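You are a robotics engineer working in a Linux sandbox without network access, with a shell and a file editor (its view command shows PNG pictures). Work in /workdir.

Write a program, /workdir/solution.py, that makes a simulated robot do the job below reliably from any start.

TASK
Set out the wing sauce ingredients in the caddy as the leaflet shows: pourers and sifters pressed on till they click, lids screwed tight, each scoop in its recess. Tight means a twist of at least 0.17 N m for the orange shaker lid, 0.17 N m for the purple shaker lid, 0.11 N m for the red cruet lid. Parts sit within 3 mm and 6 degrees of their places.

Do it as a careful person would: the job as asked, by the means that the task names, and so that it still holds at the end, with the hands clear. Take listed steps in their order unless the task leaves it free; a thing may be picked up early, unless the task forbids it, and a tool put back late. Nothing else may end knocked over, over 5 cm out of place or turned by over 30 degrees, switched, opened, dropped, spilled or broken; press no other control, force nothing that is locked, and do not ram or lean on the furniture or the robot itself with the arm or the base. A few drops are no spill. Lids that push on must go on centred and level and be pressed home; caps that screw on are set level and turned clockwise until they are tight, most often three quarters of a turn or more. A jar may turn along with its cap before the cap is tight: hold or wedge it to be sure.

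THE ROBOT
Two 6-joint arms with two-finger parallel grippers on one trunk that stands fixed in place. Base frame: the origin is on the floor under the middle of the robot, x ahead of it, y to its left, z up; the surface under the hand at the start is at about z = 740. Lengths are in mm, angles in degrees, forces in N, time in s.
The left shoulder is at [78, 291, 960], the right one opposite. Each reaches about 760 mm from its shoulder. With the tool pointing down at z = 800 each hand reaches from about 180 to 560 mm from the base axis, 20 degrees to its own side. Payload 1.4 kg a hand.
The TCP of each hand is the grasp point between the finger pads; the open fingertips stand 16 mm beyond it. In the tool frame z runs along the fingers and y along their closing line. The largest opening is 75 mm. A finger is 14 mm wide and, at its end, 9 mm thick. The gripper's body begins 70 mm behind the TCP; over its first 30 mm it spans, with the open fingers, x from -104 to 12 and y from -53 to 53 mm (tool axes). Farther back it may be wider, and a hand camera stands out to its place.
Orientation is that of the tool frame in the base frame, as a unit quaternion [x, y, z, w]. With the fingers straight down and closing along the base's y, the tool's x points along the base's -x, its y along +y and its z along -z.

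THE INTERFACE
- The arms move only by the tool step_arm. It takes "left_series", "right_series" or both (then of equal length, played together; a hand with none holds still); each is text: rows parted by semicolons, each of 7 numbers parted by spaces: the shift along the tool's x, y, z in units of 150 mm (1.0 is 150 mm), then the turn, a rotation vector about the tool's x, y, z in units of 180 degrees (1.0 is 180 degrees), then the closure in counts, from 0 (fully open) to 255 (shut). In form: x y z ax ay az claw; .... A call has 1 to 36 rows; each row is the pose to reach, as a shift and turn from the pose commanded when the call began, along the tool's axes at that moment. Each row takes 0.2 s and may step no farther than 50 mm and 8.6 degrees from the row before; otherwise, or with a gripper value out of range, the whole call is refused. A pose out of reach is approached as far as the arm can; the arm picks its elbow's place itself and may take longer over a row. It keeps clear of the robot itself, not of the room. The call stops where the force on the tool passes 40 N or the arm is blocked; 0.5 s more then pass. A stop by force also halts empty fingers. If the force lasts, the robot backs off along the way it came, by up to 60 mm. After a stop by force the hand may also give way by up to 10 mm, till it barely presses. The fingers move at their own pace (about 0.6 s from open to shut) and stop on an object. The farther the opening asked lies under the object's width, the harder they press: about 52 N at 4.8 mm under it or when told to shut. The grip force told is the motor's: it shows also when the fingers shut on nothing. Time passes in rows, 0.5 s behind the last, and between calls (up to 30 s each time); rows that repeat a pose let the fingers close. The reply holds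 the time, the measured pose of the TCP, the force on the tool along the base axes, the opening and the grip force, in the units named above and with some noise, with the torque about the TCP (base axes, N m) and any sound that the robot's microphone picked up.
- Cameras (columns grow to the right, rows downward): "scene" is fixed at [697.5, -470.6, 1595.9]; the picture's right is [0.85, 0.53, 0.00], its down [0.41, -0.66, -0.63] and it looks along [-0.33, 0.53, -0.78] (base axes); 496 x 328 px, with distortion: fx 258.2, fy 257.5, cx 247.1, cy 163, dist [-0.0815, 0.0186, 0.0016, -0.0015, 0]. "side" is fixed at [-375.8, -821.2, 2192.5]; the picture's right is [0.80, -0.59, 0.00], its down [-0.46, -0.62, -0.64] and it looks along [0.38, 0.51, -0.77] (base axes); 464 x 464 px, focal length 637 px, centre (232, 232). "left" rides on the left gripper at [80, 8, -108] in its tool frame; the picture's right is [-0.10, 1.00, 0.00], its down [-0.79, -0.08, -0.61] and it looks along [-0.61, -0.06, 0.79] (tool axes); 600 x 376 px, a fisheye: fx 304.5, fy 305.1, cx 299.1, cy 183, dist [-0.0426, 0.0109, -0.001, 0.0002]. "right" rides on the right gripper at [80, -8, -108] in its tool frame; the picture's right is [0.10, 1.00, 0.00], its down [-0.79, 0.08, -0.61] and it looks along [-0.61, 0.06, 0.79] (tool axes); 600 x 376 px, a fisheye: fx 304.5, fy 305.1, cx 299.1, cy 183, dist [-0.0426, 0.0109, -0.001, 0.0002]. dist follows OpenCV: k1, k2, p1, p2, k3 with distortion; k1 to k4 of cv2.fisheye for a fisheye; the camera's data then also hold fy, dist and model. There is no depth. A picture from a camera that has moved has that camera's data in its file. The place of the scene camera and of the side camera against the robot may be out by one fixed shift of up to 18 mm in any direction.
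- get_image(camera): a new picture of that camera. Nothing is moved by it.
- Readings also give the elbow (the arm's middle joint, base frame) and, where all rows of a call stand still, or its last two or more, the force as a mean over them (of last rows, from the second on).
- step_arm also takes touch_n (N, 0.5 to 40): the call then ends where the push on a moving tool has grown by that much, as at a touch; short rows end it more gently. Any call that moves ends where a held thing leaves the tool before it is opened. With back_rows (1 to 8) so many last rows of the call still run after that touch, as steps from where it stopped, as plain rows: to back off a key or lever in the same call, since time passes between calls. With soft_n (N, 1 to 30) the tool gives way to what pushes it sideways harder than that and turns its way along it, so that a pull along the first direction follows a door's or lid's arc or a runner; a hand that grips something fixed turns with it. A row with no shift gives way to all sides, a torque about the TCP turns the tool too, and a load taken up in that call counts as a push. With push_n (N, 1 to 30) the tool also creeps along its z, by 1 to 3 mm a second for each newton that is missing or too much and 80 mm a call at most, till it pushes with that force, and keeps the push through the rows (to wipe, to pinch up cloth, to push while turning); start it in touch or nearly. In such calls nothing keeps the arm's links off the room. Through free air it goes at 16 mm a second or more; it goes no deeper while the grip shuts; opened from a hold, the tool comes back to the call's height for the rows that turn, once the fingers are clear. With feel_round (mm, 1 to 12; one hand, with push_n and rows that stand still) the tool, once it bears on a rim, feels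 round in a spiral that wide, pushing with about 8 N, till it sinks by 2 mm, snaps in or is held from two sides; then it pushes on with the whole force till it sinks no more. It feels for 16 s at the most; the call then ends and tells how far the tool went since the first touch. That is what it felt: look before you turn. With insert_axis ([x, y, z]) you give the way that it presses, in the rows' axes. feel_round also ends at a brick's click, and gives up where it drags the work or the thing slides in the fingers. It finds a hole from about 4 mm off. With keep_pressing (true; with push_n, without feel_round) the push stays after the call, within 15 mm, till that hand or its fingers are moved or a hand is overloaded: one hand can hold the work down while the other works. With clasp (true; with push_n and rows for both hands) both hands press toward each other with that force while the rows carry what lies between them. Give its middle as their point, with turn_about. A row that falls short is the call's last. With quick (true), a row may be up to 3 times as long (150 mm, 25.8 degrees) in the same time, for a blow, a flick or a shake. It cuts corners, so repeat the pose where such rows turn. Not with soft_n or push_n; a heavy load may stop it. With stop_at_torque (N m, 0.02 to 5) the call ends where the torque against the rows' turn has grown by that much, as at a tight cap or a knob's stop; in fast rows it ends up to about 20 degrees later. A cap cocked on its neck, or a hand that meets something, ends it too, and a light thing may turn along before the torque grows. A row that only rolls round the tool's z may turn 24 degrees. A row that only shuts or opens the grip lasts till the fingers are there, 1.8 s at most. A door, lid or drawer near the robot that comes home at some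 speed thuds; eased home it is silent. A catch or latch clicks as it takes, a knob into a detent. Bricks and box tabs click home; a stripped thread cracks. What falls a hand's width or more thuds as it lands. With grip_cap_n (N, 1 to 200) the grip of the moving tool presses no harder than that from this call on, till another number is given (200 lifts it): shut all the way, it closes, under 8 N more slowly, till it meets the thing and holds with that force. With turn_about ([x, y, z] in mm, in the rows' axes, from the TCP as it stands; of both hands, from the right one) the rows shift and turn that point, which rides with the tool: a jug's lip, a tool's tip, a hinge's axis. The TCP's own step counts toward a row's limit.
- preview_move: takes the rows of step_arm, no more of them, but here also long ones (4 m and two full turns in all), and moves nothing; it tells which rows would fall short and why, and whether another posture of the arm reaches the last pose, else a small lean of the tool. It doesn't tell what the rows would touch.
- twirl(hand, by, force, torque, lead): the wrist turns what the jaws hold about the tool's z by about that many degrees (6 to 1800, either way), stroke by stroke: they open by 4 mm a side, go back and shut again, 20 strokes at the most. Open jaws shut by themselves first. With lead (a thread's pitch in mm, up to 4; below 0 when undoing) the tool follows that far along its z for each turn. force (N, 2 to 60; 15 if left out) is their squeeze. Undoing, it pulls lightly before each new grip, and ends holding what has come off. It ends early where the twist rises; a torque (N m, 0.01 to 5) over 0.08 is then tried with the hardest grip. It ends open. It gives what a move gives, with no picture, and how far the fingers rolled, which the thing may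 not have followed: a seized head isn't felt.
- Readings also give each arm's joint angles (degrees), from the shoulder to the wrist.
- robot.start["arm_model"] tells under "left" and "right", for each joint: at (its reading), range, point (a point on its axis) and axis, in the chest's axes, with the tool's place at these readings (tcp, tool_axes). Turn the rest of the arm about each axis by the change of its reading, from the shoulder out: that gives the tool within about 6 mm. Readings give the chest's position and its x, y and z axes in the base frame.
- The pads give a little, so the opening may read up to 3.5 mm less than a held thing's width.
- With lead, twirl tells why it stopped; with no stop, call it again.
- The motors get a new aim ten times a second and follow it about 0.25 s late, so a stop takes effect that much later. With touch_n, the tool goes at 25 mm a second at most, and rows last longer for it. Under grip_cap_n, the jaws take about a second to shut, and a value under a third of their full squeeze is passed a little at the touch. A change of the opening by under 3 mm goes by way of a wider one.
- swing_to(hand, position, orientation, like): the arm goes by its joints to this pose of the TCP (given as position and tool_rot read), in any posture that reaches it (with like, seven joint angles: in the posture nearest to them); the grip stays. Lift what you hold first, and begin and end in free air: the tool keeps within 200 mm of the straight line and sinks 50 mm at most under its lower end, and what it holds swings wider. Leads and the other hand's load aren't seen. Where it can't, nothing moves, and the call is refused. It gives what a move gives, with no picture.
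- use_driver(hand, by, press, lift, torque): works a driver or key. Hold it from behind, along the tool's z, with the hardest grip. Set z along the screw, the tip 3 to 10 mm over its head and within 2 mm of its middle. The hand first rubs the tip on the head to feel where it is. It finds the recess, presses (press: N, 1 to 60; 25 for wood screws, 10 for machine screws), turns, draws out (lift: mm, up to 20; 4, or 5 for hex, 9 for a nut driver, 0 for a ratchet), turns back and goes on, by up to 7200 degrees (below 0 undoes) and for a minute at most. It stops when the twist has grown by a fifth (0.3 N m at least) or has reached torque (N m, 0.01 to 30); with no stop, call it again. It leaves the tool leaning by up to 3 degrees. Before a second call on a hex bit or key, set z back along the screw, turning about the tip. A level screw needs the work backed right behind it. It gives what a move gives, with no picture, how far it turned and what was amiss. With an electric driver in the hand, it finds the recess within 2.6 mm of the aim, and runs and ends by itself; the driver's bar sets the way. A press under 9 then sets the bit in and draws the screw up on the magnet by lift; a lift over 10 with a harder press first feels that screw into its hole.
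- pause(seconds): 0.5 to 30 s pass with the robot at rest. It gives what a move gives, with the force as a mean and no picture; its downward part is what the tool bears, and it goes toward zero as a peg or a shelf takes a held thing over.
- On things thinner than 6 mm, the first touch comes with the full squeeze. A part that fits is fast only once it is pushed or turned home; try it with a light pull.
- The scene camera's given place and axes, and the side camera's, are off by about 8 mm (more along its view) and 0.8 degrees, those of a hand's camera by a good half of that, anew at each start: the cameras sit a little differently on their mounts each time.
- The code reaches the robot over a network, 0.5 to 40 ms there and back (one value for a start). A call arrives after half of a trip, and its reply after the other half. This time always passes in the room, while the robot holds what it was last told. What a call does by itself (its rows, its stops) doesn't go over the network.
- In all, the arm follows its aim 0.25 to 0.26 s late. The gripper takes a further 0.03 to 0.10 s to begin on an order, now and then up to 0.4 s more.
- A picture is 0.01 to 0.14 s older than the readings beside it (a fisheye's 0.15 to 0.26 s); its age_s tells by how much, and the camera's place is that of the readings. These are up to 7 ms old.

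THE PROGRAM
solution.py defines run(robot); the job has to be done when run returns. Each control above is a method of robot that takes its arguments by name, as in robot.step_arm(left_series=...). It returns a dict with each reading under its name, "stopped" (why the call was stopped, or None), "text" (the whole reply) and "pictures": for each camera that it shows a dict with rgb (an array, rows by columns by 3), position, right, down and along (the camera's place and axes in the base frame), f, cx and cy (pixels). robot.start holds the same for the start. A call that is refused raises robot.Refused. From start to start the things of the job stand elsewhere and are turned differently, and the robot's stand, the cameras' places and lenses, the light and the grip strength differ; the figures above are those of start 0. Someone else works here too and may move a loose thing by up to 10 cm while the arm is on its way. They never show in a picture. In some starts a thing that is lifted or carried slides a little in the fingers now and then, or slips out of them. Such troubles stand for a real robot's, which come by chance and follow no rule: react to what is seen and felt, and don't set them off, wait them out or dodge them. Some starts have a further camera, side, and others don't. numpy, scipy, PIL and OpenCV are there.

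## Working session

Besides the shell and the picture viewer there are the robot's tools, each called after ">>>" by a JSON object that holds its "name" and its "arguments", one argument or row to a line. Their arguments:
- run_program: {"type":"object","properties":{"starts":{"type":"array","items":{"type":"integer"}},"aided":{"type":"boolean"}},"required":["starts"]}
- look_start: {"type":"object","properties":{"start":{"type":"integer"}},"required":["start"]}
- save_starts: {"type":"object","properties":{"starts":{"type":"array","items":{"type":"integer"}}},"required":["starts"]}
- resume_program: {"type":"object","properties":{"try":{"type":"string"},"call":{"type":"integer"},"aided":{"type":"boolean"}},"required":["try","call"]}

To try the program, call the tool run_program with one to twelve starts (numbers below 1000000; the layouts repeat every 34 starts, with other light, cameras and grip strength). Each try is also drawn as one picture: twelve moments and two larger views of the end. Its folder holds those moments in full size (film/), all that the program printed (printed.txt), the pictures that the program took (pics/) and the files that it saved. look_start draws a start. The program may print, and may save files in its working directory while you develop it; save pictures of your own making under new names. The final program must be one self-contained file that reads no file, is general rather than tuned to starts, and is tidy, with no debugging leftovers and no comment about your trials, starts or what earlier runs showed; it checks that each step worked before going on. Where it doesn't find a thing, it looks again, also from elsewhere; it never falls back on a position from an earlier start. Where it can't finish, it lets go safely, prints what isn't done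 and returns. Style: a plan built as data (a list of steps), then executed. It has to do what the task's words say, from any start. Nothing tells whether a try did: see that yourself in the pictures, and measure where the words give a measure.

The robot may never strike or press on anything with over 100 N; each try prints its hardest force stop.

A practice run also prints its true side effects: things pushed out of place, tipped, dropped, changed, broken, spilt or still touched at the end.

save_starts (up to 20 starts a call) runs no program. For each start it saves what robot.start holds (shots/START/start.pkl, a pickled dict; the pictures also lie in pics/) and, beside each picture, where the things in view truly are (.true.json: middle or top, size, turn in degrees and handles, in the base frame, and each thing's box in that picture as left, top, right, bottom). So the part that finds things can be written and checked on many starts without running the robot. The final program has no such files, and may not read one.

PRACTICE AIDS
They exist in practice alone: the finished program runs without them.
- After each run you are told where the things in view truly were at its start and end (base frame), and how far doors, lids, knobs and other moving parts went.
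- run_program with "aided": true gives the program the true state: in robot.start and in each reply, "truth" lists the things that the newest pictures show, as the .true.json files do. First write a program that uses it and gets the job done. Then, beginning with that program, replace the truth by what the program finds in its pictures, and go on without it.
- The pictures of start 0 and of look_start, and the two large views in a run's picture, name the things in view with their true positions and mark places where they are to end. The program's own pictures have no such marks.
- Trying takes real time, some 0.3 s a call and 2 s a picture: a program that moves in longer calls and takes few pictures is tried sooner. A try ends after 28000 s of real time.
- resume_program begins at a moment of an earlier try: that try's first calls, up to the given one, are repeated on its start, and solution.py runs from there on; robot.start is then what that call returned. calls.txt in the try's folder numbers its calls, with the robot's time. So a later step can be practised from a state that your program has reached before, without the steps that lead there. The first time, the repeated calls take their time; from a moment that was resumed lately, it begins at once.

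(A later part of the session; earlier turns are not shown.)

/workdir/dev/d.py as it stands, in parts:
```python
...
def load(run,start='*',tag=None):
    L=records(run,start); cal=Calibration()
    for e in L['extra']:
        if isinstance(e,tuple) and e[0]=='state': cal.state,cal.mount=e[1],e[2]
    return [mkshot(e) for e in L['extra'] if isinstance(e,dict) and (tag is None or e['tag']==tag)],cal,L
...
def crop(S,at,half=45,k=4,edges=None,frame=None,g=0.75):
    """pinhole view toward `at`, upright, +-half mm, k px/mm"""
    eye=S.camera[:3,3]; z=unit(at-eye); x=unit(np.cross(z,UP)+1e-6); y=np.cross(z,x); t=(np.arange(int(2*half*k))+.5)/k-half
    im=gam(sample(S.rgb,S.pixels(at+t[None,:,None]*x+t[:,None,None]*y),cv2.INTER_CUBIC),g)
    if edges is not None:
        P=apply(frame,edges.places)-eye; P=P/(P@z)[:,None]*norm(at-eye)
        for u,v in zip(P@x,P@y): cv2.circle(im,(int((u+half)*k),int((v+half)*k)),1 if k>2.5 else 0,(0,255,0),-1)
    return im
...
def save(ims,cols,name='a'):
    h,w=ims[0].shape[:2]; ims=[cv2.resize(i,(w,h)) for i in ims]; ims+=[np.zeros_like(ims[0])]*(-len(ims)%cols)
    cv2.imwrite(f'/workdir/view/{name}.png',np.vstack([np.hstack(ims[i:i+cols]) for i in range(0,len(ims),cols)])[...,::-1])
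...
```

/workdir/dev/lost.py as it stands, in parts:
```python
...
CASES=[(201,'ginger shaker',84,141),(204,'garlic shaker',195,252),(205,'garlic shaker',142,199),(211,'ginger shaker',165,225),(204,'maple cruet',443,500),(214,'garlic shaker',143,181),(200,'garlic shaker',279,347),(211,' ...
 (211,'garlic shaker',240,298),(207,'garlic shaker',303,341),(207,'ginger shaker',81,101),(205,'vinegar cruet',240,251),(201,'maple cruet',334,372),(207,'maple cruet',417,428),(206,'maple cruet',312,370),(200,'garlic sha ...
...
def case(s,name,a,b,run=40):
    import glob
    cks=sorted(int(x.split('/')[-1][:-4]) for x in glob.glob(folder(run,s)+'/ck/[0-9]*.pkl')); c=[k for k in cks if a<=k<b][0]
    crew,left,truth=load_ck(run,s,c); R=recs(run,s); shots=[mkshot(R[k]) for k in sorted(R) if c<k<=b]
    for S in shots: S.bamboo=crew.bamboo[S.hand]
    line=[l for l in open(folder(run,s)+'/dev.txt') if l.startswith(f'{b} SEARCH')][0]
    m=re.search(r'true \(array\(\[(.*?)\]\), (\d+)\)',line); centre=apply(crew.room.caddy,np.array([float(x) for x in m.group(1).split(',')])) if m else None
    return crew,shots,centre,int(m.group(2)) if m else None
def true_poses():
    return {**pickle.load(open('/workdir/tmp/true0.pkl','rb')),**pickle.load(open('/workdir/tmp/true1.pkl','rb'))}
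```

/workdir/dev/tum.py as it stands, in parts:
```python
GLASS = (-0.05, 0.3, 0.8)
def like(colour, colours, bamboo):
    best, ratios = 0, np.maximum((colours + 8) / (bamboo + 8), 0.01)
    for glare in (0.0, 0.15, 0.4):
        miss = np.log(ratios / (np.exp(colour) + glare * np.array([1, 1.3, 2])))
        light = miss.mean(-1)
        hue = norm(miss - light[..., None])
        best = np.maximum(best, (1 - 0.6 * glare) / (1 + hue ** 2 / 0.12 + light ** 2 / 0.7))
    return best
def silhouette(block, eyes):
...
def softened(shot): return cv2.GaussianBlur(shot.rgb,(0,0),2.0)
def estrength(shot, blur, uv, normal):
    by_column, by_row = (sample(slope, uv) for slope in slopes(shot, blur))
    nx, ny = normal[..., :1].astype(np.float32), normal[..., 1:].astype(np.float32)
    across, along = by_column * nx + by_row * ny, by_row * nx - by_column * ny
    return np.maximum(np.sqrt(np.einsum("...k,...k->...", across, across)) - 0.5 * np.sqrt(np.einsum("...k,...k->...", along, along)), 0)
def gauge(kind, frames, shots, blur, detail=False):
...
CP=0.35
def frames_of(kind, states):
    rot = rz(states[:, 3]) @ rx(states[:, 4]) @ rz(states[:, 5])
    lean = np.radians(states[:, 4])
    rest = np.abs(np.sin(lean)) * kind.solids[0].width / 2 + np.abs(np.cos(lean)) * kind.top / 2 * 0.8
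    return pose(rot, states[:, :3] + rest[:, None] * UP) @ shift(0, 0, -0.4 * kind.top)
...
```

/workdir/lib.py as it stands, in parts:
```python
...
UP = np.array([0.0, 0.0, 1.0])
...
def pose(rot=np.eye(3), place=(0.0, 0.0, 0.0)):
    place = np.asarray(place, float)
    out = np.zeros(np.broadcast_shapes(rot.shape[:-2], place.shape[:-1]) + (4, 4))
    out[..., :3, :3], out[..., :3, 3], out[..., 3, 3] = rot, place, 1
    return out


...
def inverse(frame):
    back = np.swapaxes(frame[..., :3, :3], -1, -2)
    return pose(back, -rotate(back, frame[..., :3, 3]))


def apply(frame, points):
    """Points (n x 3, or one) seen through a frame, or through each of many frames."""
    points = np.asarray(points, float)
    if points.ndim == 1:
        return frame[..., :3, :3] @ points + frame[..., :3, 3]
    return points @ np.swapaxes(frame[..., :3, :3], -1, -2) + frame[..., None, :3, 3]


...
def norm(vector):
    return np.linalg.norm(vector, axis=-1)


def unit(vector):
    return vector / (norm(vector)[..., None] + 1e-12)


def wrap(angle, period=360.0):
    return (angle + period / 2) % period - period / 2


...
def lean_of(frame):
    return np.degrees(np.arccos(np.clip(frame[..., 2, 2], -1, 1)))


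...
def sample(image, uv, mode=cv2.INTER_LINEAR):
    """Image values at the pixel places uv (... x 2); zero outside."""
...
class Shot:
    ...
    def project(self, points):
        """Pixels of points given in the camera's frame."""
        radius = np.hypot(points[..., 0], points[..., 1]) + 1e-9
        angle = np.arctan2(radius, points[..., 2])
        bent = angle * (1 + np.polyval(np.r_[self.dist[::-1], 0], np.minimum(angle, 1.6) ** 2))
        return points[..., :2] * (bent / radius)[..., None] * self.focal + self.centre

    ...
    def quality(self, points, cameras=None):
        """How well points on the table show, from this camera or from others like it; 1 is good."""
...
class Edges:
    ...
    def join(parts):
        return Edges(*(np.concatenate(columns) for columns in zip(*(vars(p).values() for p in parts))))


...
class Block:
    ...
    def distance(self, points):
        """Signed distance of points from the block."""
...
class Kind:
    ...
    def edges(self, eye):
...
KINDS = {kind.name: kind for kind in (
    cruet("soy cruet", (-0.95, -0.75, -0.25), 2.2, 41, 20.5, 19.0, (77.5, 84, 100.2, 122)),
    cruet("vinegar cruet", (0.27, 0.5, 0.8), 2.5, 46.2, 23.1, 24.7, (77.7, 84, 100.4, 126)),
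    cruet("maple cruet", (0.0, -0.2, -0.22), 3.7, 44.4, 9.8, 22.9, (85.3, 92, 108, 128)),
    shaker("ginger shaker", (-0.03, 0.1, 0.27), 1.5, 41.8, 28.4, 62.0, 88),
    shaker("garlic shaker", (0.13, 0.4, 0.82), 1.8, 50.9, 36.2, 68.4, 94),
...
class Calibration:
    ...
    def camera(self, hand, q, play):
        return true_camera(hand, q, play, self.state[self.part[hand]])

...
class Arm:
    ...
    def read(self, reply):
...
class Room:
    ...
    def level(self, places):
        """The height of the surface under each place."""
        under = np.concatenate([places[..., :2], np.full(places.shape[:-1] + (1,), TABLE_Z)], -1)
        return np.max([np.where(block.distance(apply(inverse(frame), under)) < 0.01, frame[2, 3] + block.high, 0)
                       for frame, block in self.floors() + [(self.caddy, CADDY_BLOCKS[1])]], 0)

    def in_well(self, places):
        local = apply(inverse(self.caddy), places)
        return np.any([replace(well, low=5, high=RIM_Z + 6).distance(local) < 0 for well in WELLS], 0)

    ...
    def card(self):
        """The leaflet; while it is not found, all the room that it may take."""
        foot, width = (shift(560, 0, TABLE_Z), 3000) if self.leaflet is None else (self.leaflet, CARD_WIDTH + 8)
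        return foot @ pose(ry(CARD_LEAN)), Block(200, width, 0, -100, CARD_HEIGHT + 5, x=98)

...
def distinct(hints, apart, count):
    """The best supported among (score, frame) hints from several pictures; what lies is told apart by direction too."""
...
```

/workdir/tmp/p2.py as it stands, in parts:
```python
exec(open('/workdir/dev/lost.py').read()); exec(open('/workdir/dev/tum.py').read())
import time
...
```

```bash
cd /workdir && sed -n 1,80p dev/d.py | cut -c1-220
```

```text
import sys,pickle,time,glob; sys.path[:0]=['/workdir','/workdir/tools','/workdir/dev']
from lib import *; from mont import mont
np.set_printoptions(precision=2,suppress=True,linewidth=170)
def folder(run,start='*'): return sorted(glob.glob(f'/workdir/runs/{run:03d}_start{start}'))[0]
def records(run,start='*'):
    f=folder(run,start); L=pickle.load(open(f+'/log.pkl','rb'))
    for e in L['extra']:
        if isinstance(e,dict): e['folder']=f
    return L
def mkshot(e):
    C=e['camera']; rgb=cv2.imread(f"{e['folder']}/sh/{e['call']}.png")[...,::-1]
    S=Shot(dict(rgb=rgb,f=e['focal'][0],fy=e['focal'][1],cx=e['centre'][0],cy=e['centre'][1],dist=e['dist'],right=C[:3,0],down=C[:3,1],along=C[:3,2],position=C[:3,3]),e['hand'],e['opening'])
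    S.camera=C; S.joints,S.play,S.tag,S.rec,S.bamboo=e['joints'],e['play'],e['tag'],e,e.get('bamboo')
    cover_gripper(S,e['mount']); return S
def load(run,start='*',tag=None):
    L=records(run,start); cal=Calibration()
    for e in L['extra']:
        if isinstance(e,tuple) and e[0]=='state': cal.state,cal.mount=e[1],e[2]
    return [mkshot(e) for e in L['extra'] if isinstance(e,dict) and (tag is None or e['tag']==tag)],cal,L
def gam(rgb,g=0.75): return (255*(np.clip(rgb,0,255)/255)**g).astype(np.uint8)
def crop(S,at,half=45,k=4,edges=None,frame=None,g=0.75):
    """pinhole view toward `at`, upright, +-half mm, k px/mm"""
    eye=S.camera[:3,3]; z=unit(at-eye); x=unit(np.cross(z,UP)+1e-6); y=np.cross(z,x); t=(np.arange(int(2*half*k))+.5)/k-half
    im=gam(sample(S.rgb,S.pixels(at+t[None,:,None]*x+t[:,None,None]*y),cv2.INTER_CUBIC),g)
    if edges is not None:
        P=apply(frame,edges.places)-eye; P=P/(P@z)[:,None]*norm(at-eye)
        for u,v in zip(P@x,P@y): cv2.circle(im,(int((u+half)*k),int((v+half)*k)),1 if k>2.5 else 0,(0,255,0),-1)
    return im
def draw(shot,items,k=1,g=0.8):
    im=cv2.resize(gam(shot.rgb,g),None,fx=k,fy=k,interpolation=cv2.INTER_CUBIC)
    for model,frame,*col in items:
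        if frame is None: continue
        for u in shot.project(apply(frame,model(inverse(frame)[:3,3]).places)): cv2.circle(im,(int((u[0]+.5)*k),int((u[1]+.5)*k)),0 if k<2 else 1,col[0] if col else (0,255,0),-1)
    return im
def frames(s,cal):
    from layouts import truth
    T=truth(s%34); c=T['bamboo caddy']; G=cal.caddy@inverse(pose(rz(c['yaw']),[*c['centre'][:2],740])); F={}
    for n,t in T.items():
        if n not in KINDS: continue
        F[n]=G@pose(rz(t['yaw']),[*t['centre'][:2],t['centre'][2]-t['size'][2]/2])
        if 'scoop' in n: F[n]=F[n]@shift(0,t['size'][1]/2-t['size'][0]/2,0)
    return F
def recs(run,start='*'): return {e['call']:e for e in records(run,start)['extra'] if isinstance(e,dict)}
def showfit(e,name,half=40,k=4,both=True,g=0.6):
    S=mkshot(e); f=[x for x in e['fits'] if x[0]==name][-1]; F=S.camera@f[1]; K=KINDS[name]
    at=apply(F,[0,-35 if K.family=='scoop' else 0,K.top*(0.6 if K.family=='bottle' else .5)]); E=K.edges(inverse(f[1])[:3,3])
    a=crop(S,at,half,k,None,None,g); b=crop(S,at,half,k,E,F,g); cv2.putText(b,f"{e['call']} {f[2]:.2f}",(4,14),0,.5,(255,255,0),1)
    return [a,b] if both else [b]
def save(ims,cols,name='a'):
    h,w=ims[0].shape[:2]; ims=[cv2.resize(i,(w,h)) for i in ims]; ims+=[np.zeros_like(ims[0])]*(-len(ims)%cols)
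    cv2.imwrite(f'/workdir/view/{name}.png',np.vstack([np.hstack(ims[i:i+cols]) for i in range(0,len(ims),cols)])[...,::-1])
def true_frame(e,name,caddy=None):
    """true pose (my base frame) of a thing at a record, mapped through the caddy"""
    f=[x for x in e['fits'] if x[0]==name][-1]; t=f[6]
    if t is None: return None
    F=pose(rz(t['yaw']),[*t['centre'][:2],(t['centre'][2]-t['size'][2]/2+t['foot_top_z'][0])/2 if 'foot_top_z' in t else t['centre'][2]-t['size'][2]/2])
    if 'scoop' in name: F=F@shift(0,t['size'][1]/2-t['size'][0]/2,0)
    return caddy@F
def gauge(run,start='*'):
    L=records(run,start); st=[e for e in L['extra'] if isinstance(e,tuple) and e[0]=='state'][0][1]; c=L['truth']['bamboo caddy']
    return Calibration._caddy(st)@inverse(pose(rz(c['yaw']),[*c['centre'][:2],740])),pose(rz(c['yaw']),[*c['centre'][:2],740])
def load_ck(run,start,call):
    """(crew,left,truth) of a checkpoint, offline"""
    import types,lib
    m=types.ModuleType('solmod'); m.__dict__.update(vars(lib)); sys.modules['solmod']=m; f=folder(run,start); first=pickle.load(open(f+'/ck/lens.pkl','rb'))
    class U(pickle.Unpickler):
        def persistent_load(s,p):
            if p=='robot': return None
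            if p[0]=='kind': return KINDS[p[1]]
            if p[0]=='step': return replace(next(x for x in PLAN if x.name==p[1]),stage=p[2])
            S=Shot(first[p[1]],p[1]); cover_gripper(S,nominal_mount(p[1])); return S
    (crew,left),truth=U(open(f'{f}/ck/{call}.pkl','rb')).load()
    for k,v in dict(fast=set(),missed=[]).items(): crew.room.__dict__.setdefault(k,v)
    return crew,left,truth
def last_ck(run,start,call): return max(c for c in (int(x.split('/')[-1][:-4]) for x in glob.glob(folder(run,start)+'/ck/[0-9]*.pkl')) if c<=call)
def tool_at_call(L,crew,hand,c):
    r=L['log'][c-1][2]; return crew.calibration.tool(hand,joints_for(hand,pose(Rotation.from_quat(r[hand+'_tool_rot']).as_matrix(),r[hand+'_position'])),0),r
def nearest(room,T,opening,skip=(),k=4):
    balls=hand_balls(opening); out=[]
    items=[('floor%d'%i,x) for i,x in enumerate(room.floors())]+[('rim',x) for x in room.rims()]+[('card',room.card()),('step',(room.caddy,CADDY_BLOCKS[1]))]+[(n,(F,b)) for n,F in room.frames(skip).items() for b in KINDS
```

```bash
cd /workdir && ./py <<'E'
exec(open('/workdir/dev/lost.py').read()); exec(open('/workdir/dev/tum.py').read())
TP=true_poses(); ims=[]
for (s,name,a,b) in [CASES[i] for i in (0,1,2,3,8,9,11,12)]:
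    crew,shots,centre,tilt=case(s,name,a,b); kind=KINDS[name]; T=TP[s,a]; T=T[1] if isinstance(T,tuple) else T
    best=sorted(shots[:6],key=lambda S:-S.quality(centre[None])[0])[:2]
    for S in best:
        im=crop(S,centre,75,1.6,None,None,0.8); g,det=gauge(kind,T[None],[S],1.5,True); cv2.putText(im,f'{s} {name[:4]} e{det[0][0][0]:.2f} c{det[0][1][0]:.2f} q{det[0][2][0]:.1f}',(2,12),0,.42,(255,255,0),1); ims.append(im)
        ims.append(crop(S,centre,75,1.6,kind.edges(apply(inverse(T),S.camera[:3,3])),T,0.8)) if S is best[0] else 0
save(ims,6)
E
```

```text
(no output)
```

View /workdir/view/a.png

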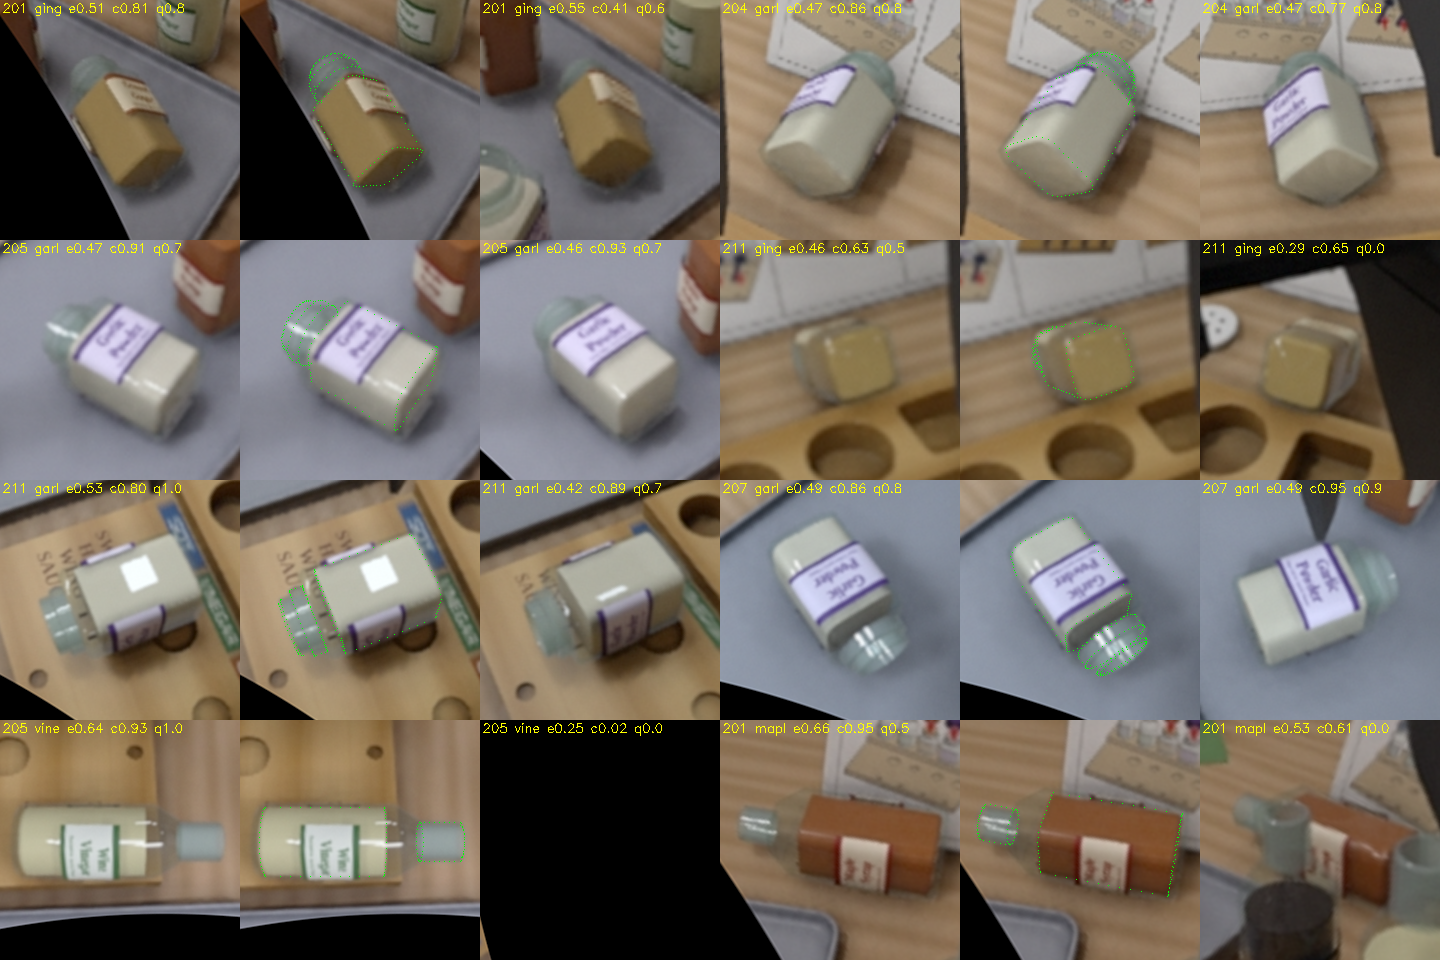

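```bash
cd /workdir && cat >> dev/tum.py <<'E'

SAT=0.03; CP=0.5; GP=0.5; IP=1.0
def unrest(kind, frames, room):
    body = kind.solids[0]
    points = apply(frames, np.linspace(0, body.high, 6)[:, None] * UP)
    wedged = room.in_well(points[:, 0])
    gaps = points[..., 2] - room.level(points) - 0.53 * body.width * np.sqrt(1 - frames[:, 2, 2:3] ** 2)
    ends = np.array([gaps[:, :3].min(1), gaps[:, 3:].min(1)])
    return np.where(wedged, 0.3, (ends ** 2).sum(0) / 8 ** 2)
def gauge(kind, frames, shots, blur, detail=False):
    total, weights, det = 0, 0.1, []
    for shot in shots:
        w = shot.quality(frames[:, :3, 3]); near = w > 0.1
        if not near.any(): det.append((np.zeros(1),)*3); continue
        views = inverse(shot.camera) @ frames[near]
        eyes = inverse(views)[:, :3, 3]
        places, outward = (np.concatenate(c, 1) for c in zip(*(silhouette(block, eyes) for block, _, sides, _ in kind.drawn if sides)))
        uv = shot.project(apply(views, places))
        normal = unit(shot.project(apply(views, places + outward)) - uv)
        strength = estrength(shot, blur, uv, normal)
        clear = sample(shot.clear, uv, cv2.INTER_NEAREST)
        edge = np.where(clear, strength / (strength + SAT), 0.35).mean(1)
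        r = 0.25 * kind.body.width
        pts = np.array([[x, y, z] for x, y in ((r, 0), (-r, 0), (0, r), (0, -r)) for z in (12, 24)] + [[0, 0, kind.top - 6], [0, 0, kind.top - 14]])
        colours = sample(softened(shot), shot.project(apply(views, pts)))
        col = like(np.array(kind.colour), colours[:, :8], shot.bamboo).mean(1) * like(np.array(GLASS), colours[:, 8:], shot.bamboo).mean(1) ** GP
        m = np.zeros(len(frames)); m[near] = edge * col ** CP
        total, weights = total + w * m ** 2, weights + w * np.maximum(m, 0.2 * near)
        det.append((edge, col, w))
    return (total / weights, det) if detail else total / weights
def tumble(kind, places, shots, room, seed=0):
    rng = np.random.default_rng(seed)
    places = np.repeat(places, 36, 0)
    states = np.c_[places[:, :2], room.level(places), rng.uniform([0, 90, 0], [360, 90, 90], (len(places), 3))]
    things = room.things()
    for keep, count, spread, blur in ((120, 30, 1.0, 2.5), (60, 40, 0.55, 2.5), (40, 60, 0.3, 1.5), (30, 60, 0.16, 1.5), (30, 60, 0.08, 1.5)):
        tries = states[:, None] + spread * np.array([14, 14, 6, 20, 16, 40]) * rng.standard_normal((len(states), count, 6))
        tries[:, 0] = states
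        frames = frames_of(kind, tries.reshape(-1, 6))
        pts = apply(frames, np.array([0.2, 0.9])[:, None] * kind.top * UP)
        free = np.min([block.distance(apply(inverse(at), pts)).min(1) for at, block in things + [room.card()]], 0) > 8
        merits = (free * gauge(kind, frames, shots, blur) / (1 + 0.15 * unrest(kind, frames, room))).reshape(-1, count)
        order = np.argsort(-merits.max(1))[:keep]
        states, best = tries[order, merits.argmax(1)[order]], merits.max(1)[order]
    return list(zip(best, frames_of(kind, states)))
def tops(kind,res,n=5):
    out=[]
    for m,F in res:
        if all(norm(apply(F,[[0,0,0],[0,0,kind.top]])-apply(G,[[0,0,0],[0,0,kind.top]])).max()>20 for _,G in out): out.append((m,F))
    return out[:n]
E
cat > dev/tumtest.py <<'E'
exec(open('/workdir/dev/lost.py').read()); exec(open('/workdir/dev/tum.py').read())
import time
TP=true_poses(); HH={**pickle.load(open('/workdir/tmp/hints0.pkl','rb')),**pickle.load(open('/workdir/tmp/hints1.pkl','rb'))}
def test(cases):
  for (s,name,a,b) in cases:
    crew,shots,centre,tilt=case(s,name,a,b); room=crew.room; kind=KINDS[name]
    shots=shots[:6]; H=HH[s,a]
    H=[(sc,pose(place=apply(F,0.4*kind.top*UP))) for sc,F in H]
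    places=np.array([F[:3,3] for F in distinct(H,25,12)]); t1=time.process_time()
    res=tumble(kind,places,shots,room); T=TP.get((s,a))
    T=T[1] if isinstance(T,tuple) else T
    print(s,name[:5],tilt,'t%.0f'%(time.process_time()-t1),'near',norm((places-centre)[:,:2]).min().round(), 'true %.2f u%.1f :'%(gauge(kind,T[None],shots,1.5)[0],unrest(kind,T[None],room)[0]),' | '.join('%.2f d%.0f l%.0f a%.0f'%(m,norm(apply(F,kind.top/2*UP)-centre),lean_of(F),np.degrees(np.arccos(np.clip(F[:3,2]@T[:3,2],-1,1)))) for m,F in tops(kind,res,4)),flush=True)
E
./p2 <<'E'
exec(open('/workdir/dev/tumtest.py').read()); test(CASES[PART::2])
E
```

```text
201 ginge 90 t5 near 109.0 true 0.39 u0.4 : 0.57 d373 l100 a123 | 0.56 d369 l90 a162 | 0.55 d365 l90 a141 | 0.54 d378 l115 a106
205 garli 90 t5 near 18.0 true 0.48 u0.0 : 0.50 d4 l94 a14 | 0.50 d54 l90 a139 | 0.48 d316 l87 a169 | 0.48 d303 l88 a6
204 maple 90 t4 near 12.0 true 0.57 u0.0 : 0.61 d3 l92 a3 | 0.45 d54 l89 a56 | 0.44 d40 l94 a175 | 0.44 d243 l77 a65
200 garli 100 t5 near 11.0 true 0.63 u3.0 : 0.61 d6 l94 a6 | 0.53 d6 l87 a167
211 garli 90 t4 near 14.0 true 0.49 u0.1 : 0.51 d4 l89 a2 | 0.51 d6 l85 a172 | 0.47 d8 l90 a19 | 0.46 d20 l90 a176
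207 ginge 90 t5 near 8.0 true 0.63 u0.0 : 0.63 d3 l90 a2 | 0.58 d9 l90 a15
201 maple 90 t3 near 17.0 true 0.48 u0.0 : 0.49 d7 l92 a11 | 0.47 d4 l93 a4 | 0.44 d294 l85 a157 | 0.42 d355 l94 a74
206 maple 0 t3 near 2.0 true 0.24 u45.9 : 0.43 d222 l91 a91 | 0.39 d141 l88 a88 | 0.38 d183 l85 a85 | 0.37 d237 l92 a92
204 garli 90 t5 near 25.0 true 0.48 u0.4 : 0.53 d7 l95 a7 | 0.51 d274 l93 a65 | 0.48 d7 l87 a14 | 0.48 d141 l89 a90
211 ginge 122 t4 near 16.0 true 0.33 u11.7 : 0.48 d75 l96 a47 | 0.48 d114 l98 a41 | 0.47 d65 l92 a63 | 0.45 d80 l106 a27
214 garli 52 t5 near 21.0 true 0.60 u0.3 : 0.56 d7 l90 a42 | 0.50 d4 l93 a146 | 0.48 d8 l86 a34
211 vineg 104 t3 near 8.0 true 0.70 u0.9 : 0.72 d1 l102 a3 | 0.51 d96 l82 a172 | 0.46 d67 l87 a30 | 0.46 d201 l80 a54
207 garli 90 t5 near 9.0 true 0.51 u0.0 : 0.54 d5 l86 a14 | 0.49 d6 l88 a175
205 vineg 90 t2 near 17.0 true 0.57 u0.0 : 0.55 d3 l93 a2 | 0.46 d43 l91 a177 | 0.46 d267 l91 a88 | 0.45 d42 l79 a171
207 maple 90 t2 near 33.0 true 0.53 u0.4 : 0.57 d6 l92 a3 | 0.42 d84 l92 a178 | 0.38 d7 l90 a13 | 0.38 d60 l87 a170
200 garli 33 t5 near 16.0 true 0.57 u0.3 : 0.42 d19 l90 a108 | 0.42 d44 l96 a72 | 0.42 d202 l85 a57 | 0.42 d27 l95 a85
```

```bash
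cd /workdir && cp -r src dev/old/src_040b && ./py <<'E'
exec(open('/workdir/dev/lost.py').read())
TP=true_poses()
for (s,name,a,b) in CASES:
    crew,shots,centre,tilt=case(s,name,a,b); T=TP[s,a]; T=T[1] if isinstance(T,tuple) else T
    print(s,name,tilt,'roll %.0f'%wrap(np.degrees(np.arctan2(T[2,0],T[2,1])),90),'centre z over level %.1f'%(centre[2]-crew.room.level(centre)),'half',KINDS[name].solids[0].width/2)
E
cat tools/sub.py; grep -n "righting\|lying\|likeness(" src/*.py dev/plantest.py dev/xd.py | cut -c1-150
```

```text
201 ginger shaker 90 roll 44 centre z over level 25.0 half 20.9
204 garlic shaker 90 roll 45 centre z over level 31.0 half 25.45
205 garlic shaker 90 roll -2 centre z over level 25.0 half 25.45
211 ginger shaker 122 roll -1 centre z over level 35.0 half 20.9
204 maple cruet 90 roll 1 centre z over level 22.0 half 22.2
214 garlic shaker 52 roll -0 centre z over level 23.2 half 25.45
200 garlic shaker 100 roll -18 centre z over level 33.0 half 25.45
211 vinegar cruet 104 roll -0 centre z over level 28.0 half 23.1
211 garlic shaker 90 roll 3 centre z over level 25.0 half 25.45
207 garlic shaker 90 roll 1 centre z over level 25.0 half 25.45
207 ginger shaker 90 roll -23 centre z over level 21.2 half 20.9
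205 vinegar cruet 90 roll -0 centre z over level 24.0 half 23.1
201 maple cruet 90 roll -0 centre z over level 22.0 half 22.2
207 maple cruet 90 roll -1 centre z over level 22.0 half 22.2
206 maple cruet 0 roll -25 centre z over level 64.0 half 22.2
200 garlic shaker 33 roll -36 centre z over level 43.2 half 25.45
def sub(path,*pairs):
    path='/workdir/'+path; s=open(path).read()
    for a,b in zip(pairs[::2],pairs[1::2]):
        assert s.count(a)==1,(path,a,s.count(a))
        s=s.replace(a,b)
    open(path,'w').write(s)
def between(path,a,b,new):
    path='/workdir/'+path; s=open(path).read(); i=s.index(a); j=s.index(b,i) if b else len(s)
    open(path,'w').write(s[:i]+new+s[j:])
src/02t_things.py:29:    righting is the grip by which it can be stood up when it has fallen over.
src/02t_things.py:37:    righting: Grip = None
src/02t_things.py:65:    def lying(self):
src/02t_things.py:67:        return pose(rx(90), (0, (self.body.low + self.body.high) / 2, self.righting.width / 2))
src/02t_things.py:69:    def lying_outline(self):
src/02t_things.py:71:        edges = self.edges(apply(inverse(self.lying), 400 * UP))
src/02t_things.py:72:        places, along = apply(self.lying, edges.places), rotate(rx(90), edges.along)
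src/02t_things.py:73:        shown = (np.abs(along[:, 2]) < 0.7) & (places[:, 2] > self.lying[2, 3] - 4)
src/02t_things.py:97:    righting = Grip((0, 0, 48), side, ALL_ROUND[::9 if period else 1], RIGHTING_TILTS)
src/02t_things.py:98:    return Kind(name, "bottle", colour, drawn, solids, (Grip((0, 0, neck_z + 2), neck),), righting, period, weight)
src/02t_things.py:106:    righting = Grip((0, 0, 40), side, ALL_ROUND[::9], RIGHTING_TILTS)
src/02t_things.py:107:    return Kind(name, "bottle", colour, drawn, solids, (Grip((0, 0, top - 14), ring.width),), righting, 90, weight)
src/02t_things.py:114:    righting = Grip((0, 0, 1.5), size, tilts=RIGHTING_TILTS)
src/02t_things.py:115:    return Kind(name, "pourer", colour, drawn, (collar, disc(13, 14, 29)), grips, righting)
src/06_room.py:89:        height = self.level(apply(frame, 0.3 * kind.top * UP)) + (kind.righting.width / 2 if is_fallen(frame) else 0)
src/06_room.py:158:def likeness(kind, colours, bamboo):
src/06_room.py:229:    height = kind.righting.width / 2 if fallen else body.high
src/06_room.py:233:    favour = likeness(kind, colours, shot.bamboo) * room.may_hold(kind, cells) * np.minimum(quality / 0.4, 1)
src/06_room.py:236:        hints = sweep(shot, kind.lying_outline(), grid, level, np.arange(0, 360, 10), 1.0, count, favour)
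src/06_room.py:237:        return [(score, frame @ kind.lying) for score, frame in hints]
src/06_room.py:250:        return np.sqrt(likeness(kind, colour, shot.bamboo))
src/06_room.py:317:    if kind.righting and max([merit for merit, _ in leads] + [0]) < SURE:
src/08_holds.py:35:                         for grip in ([kind.righting] if fallen else kind.grips)
```

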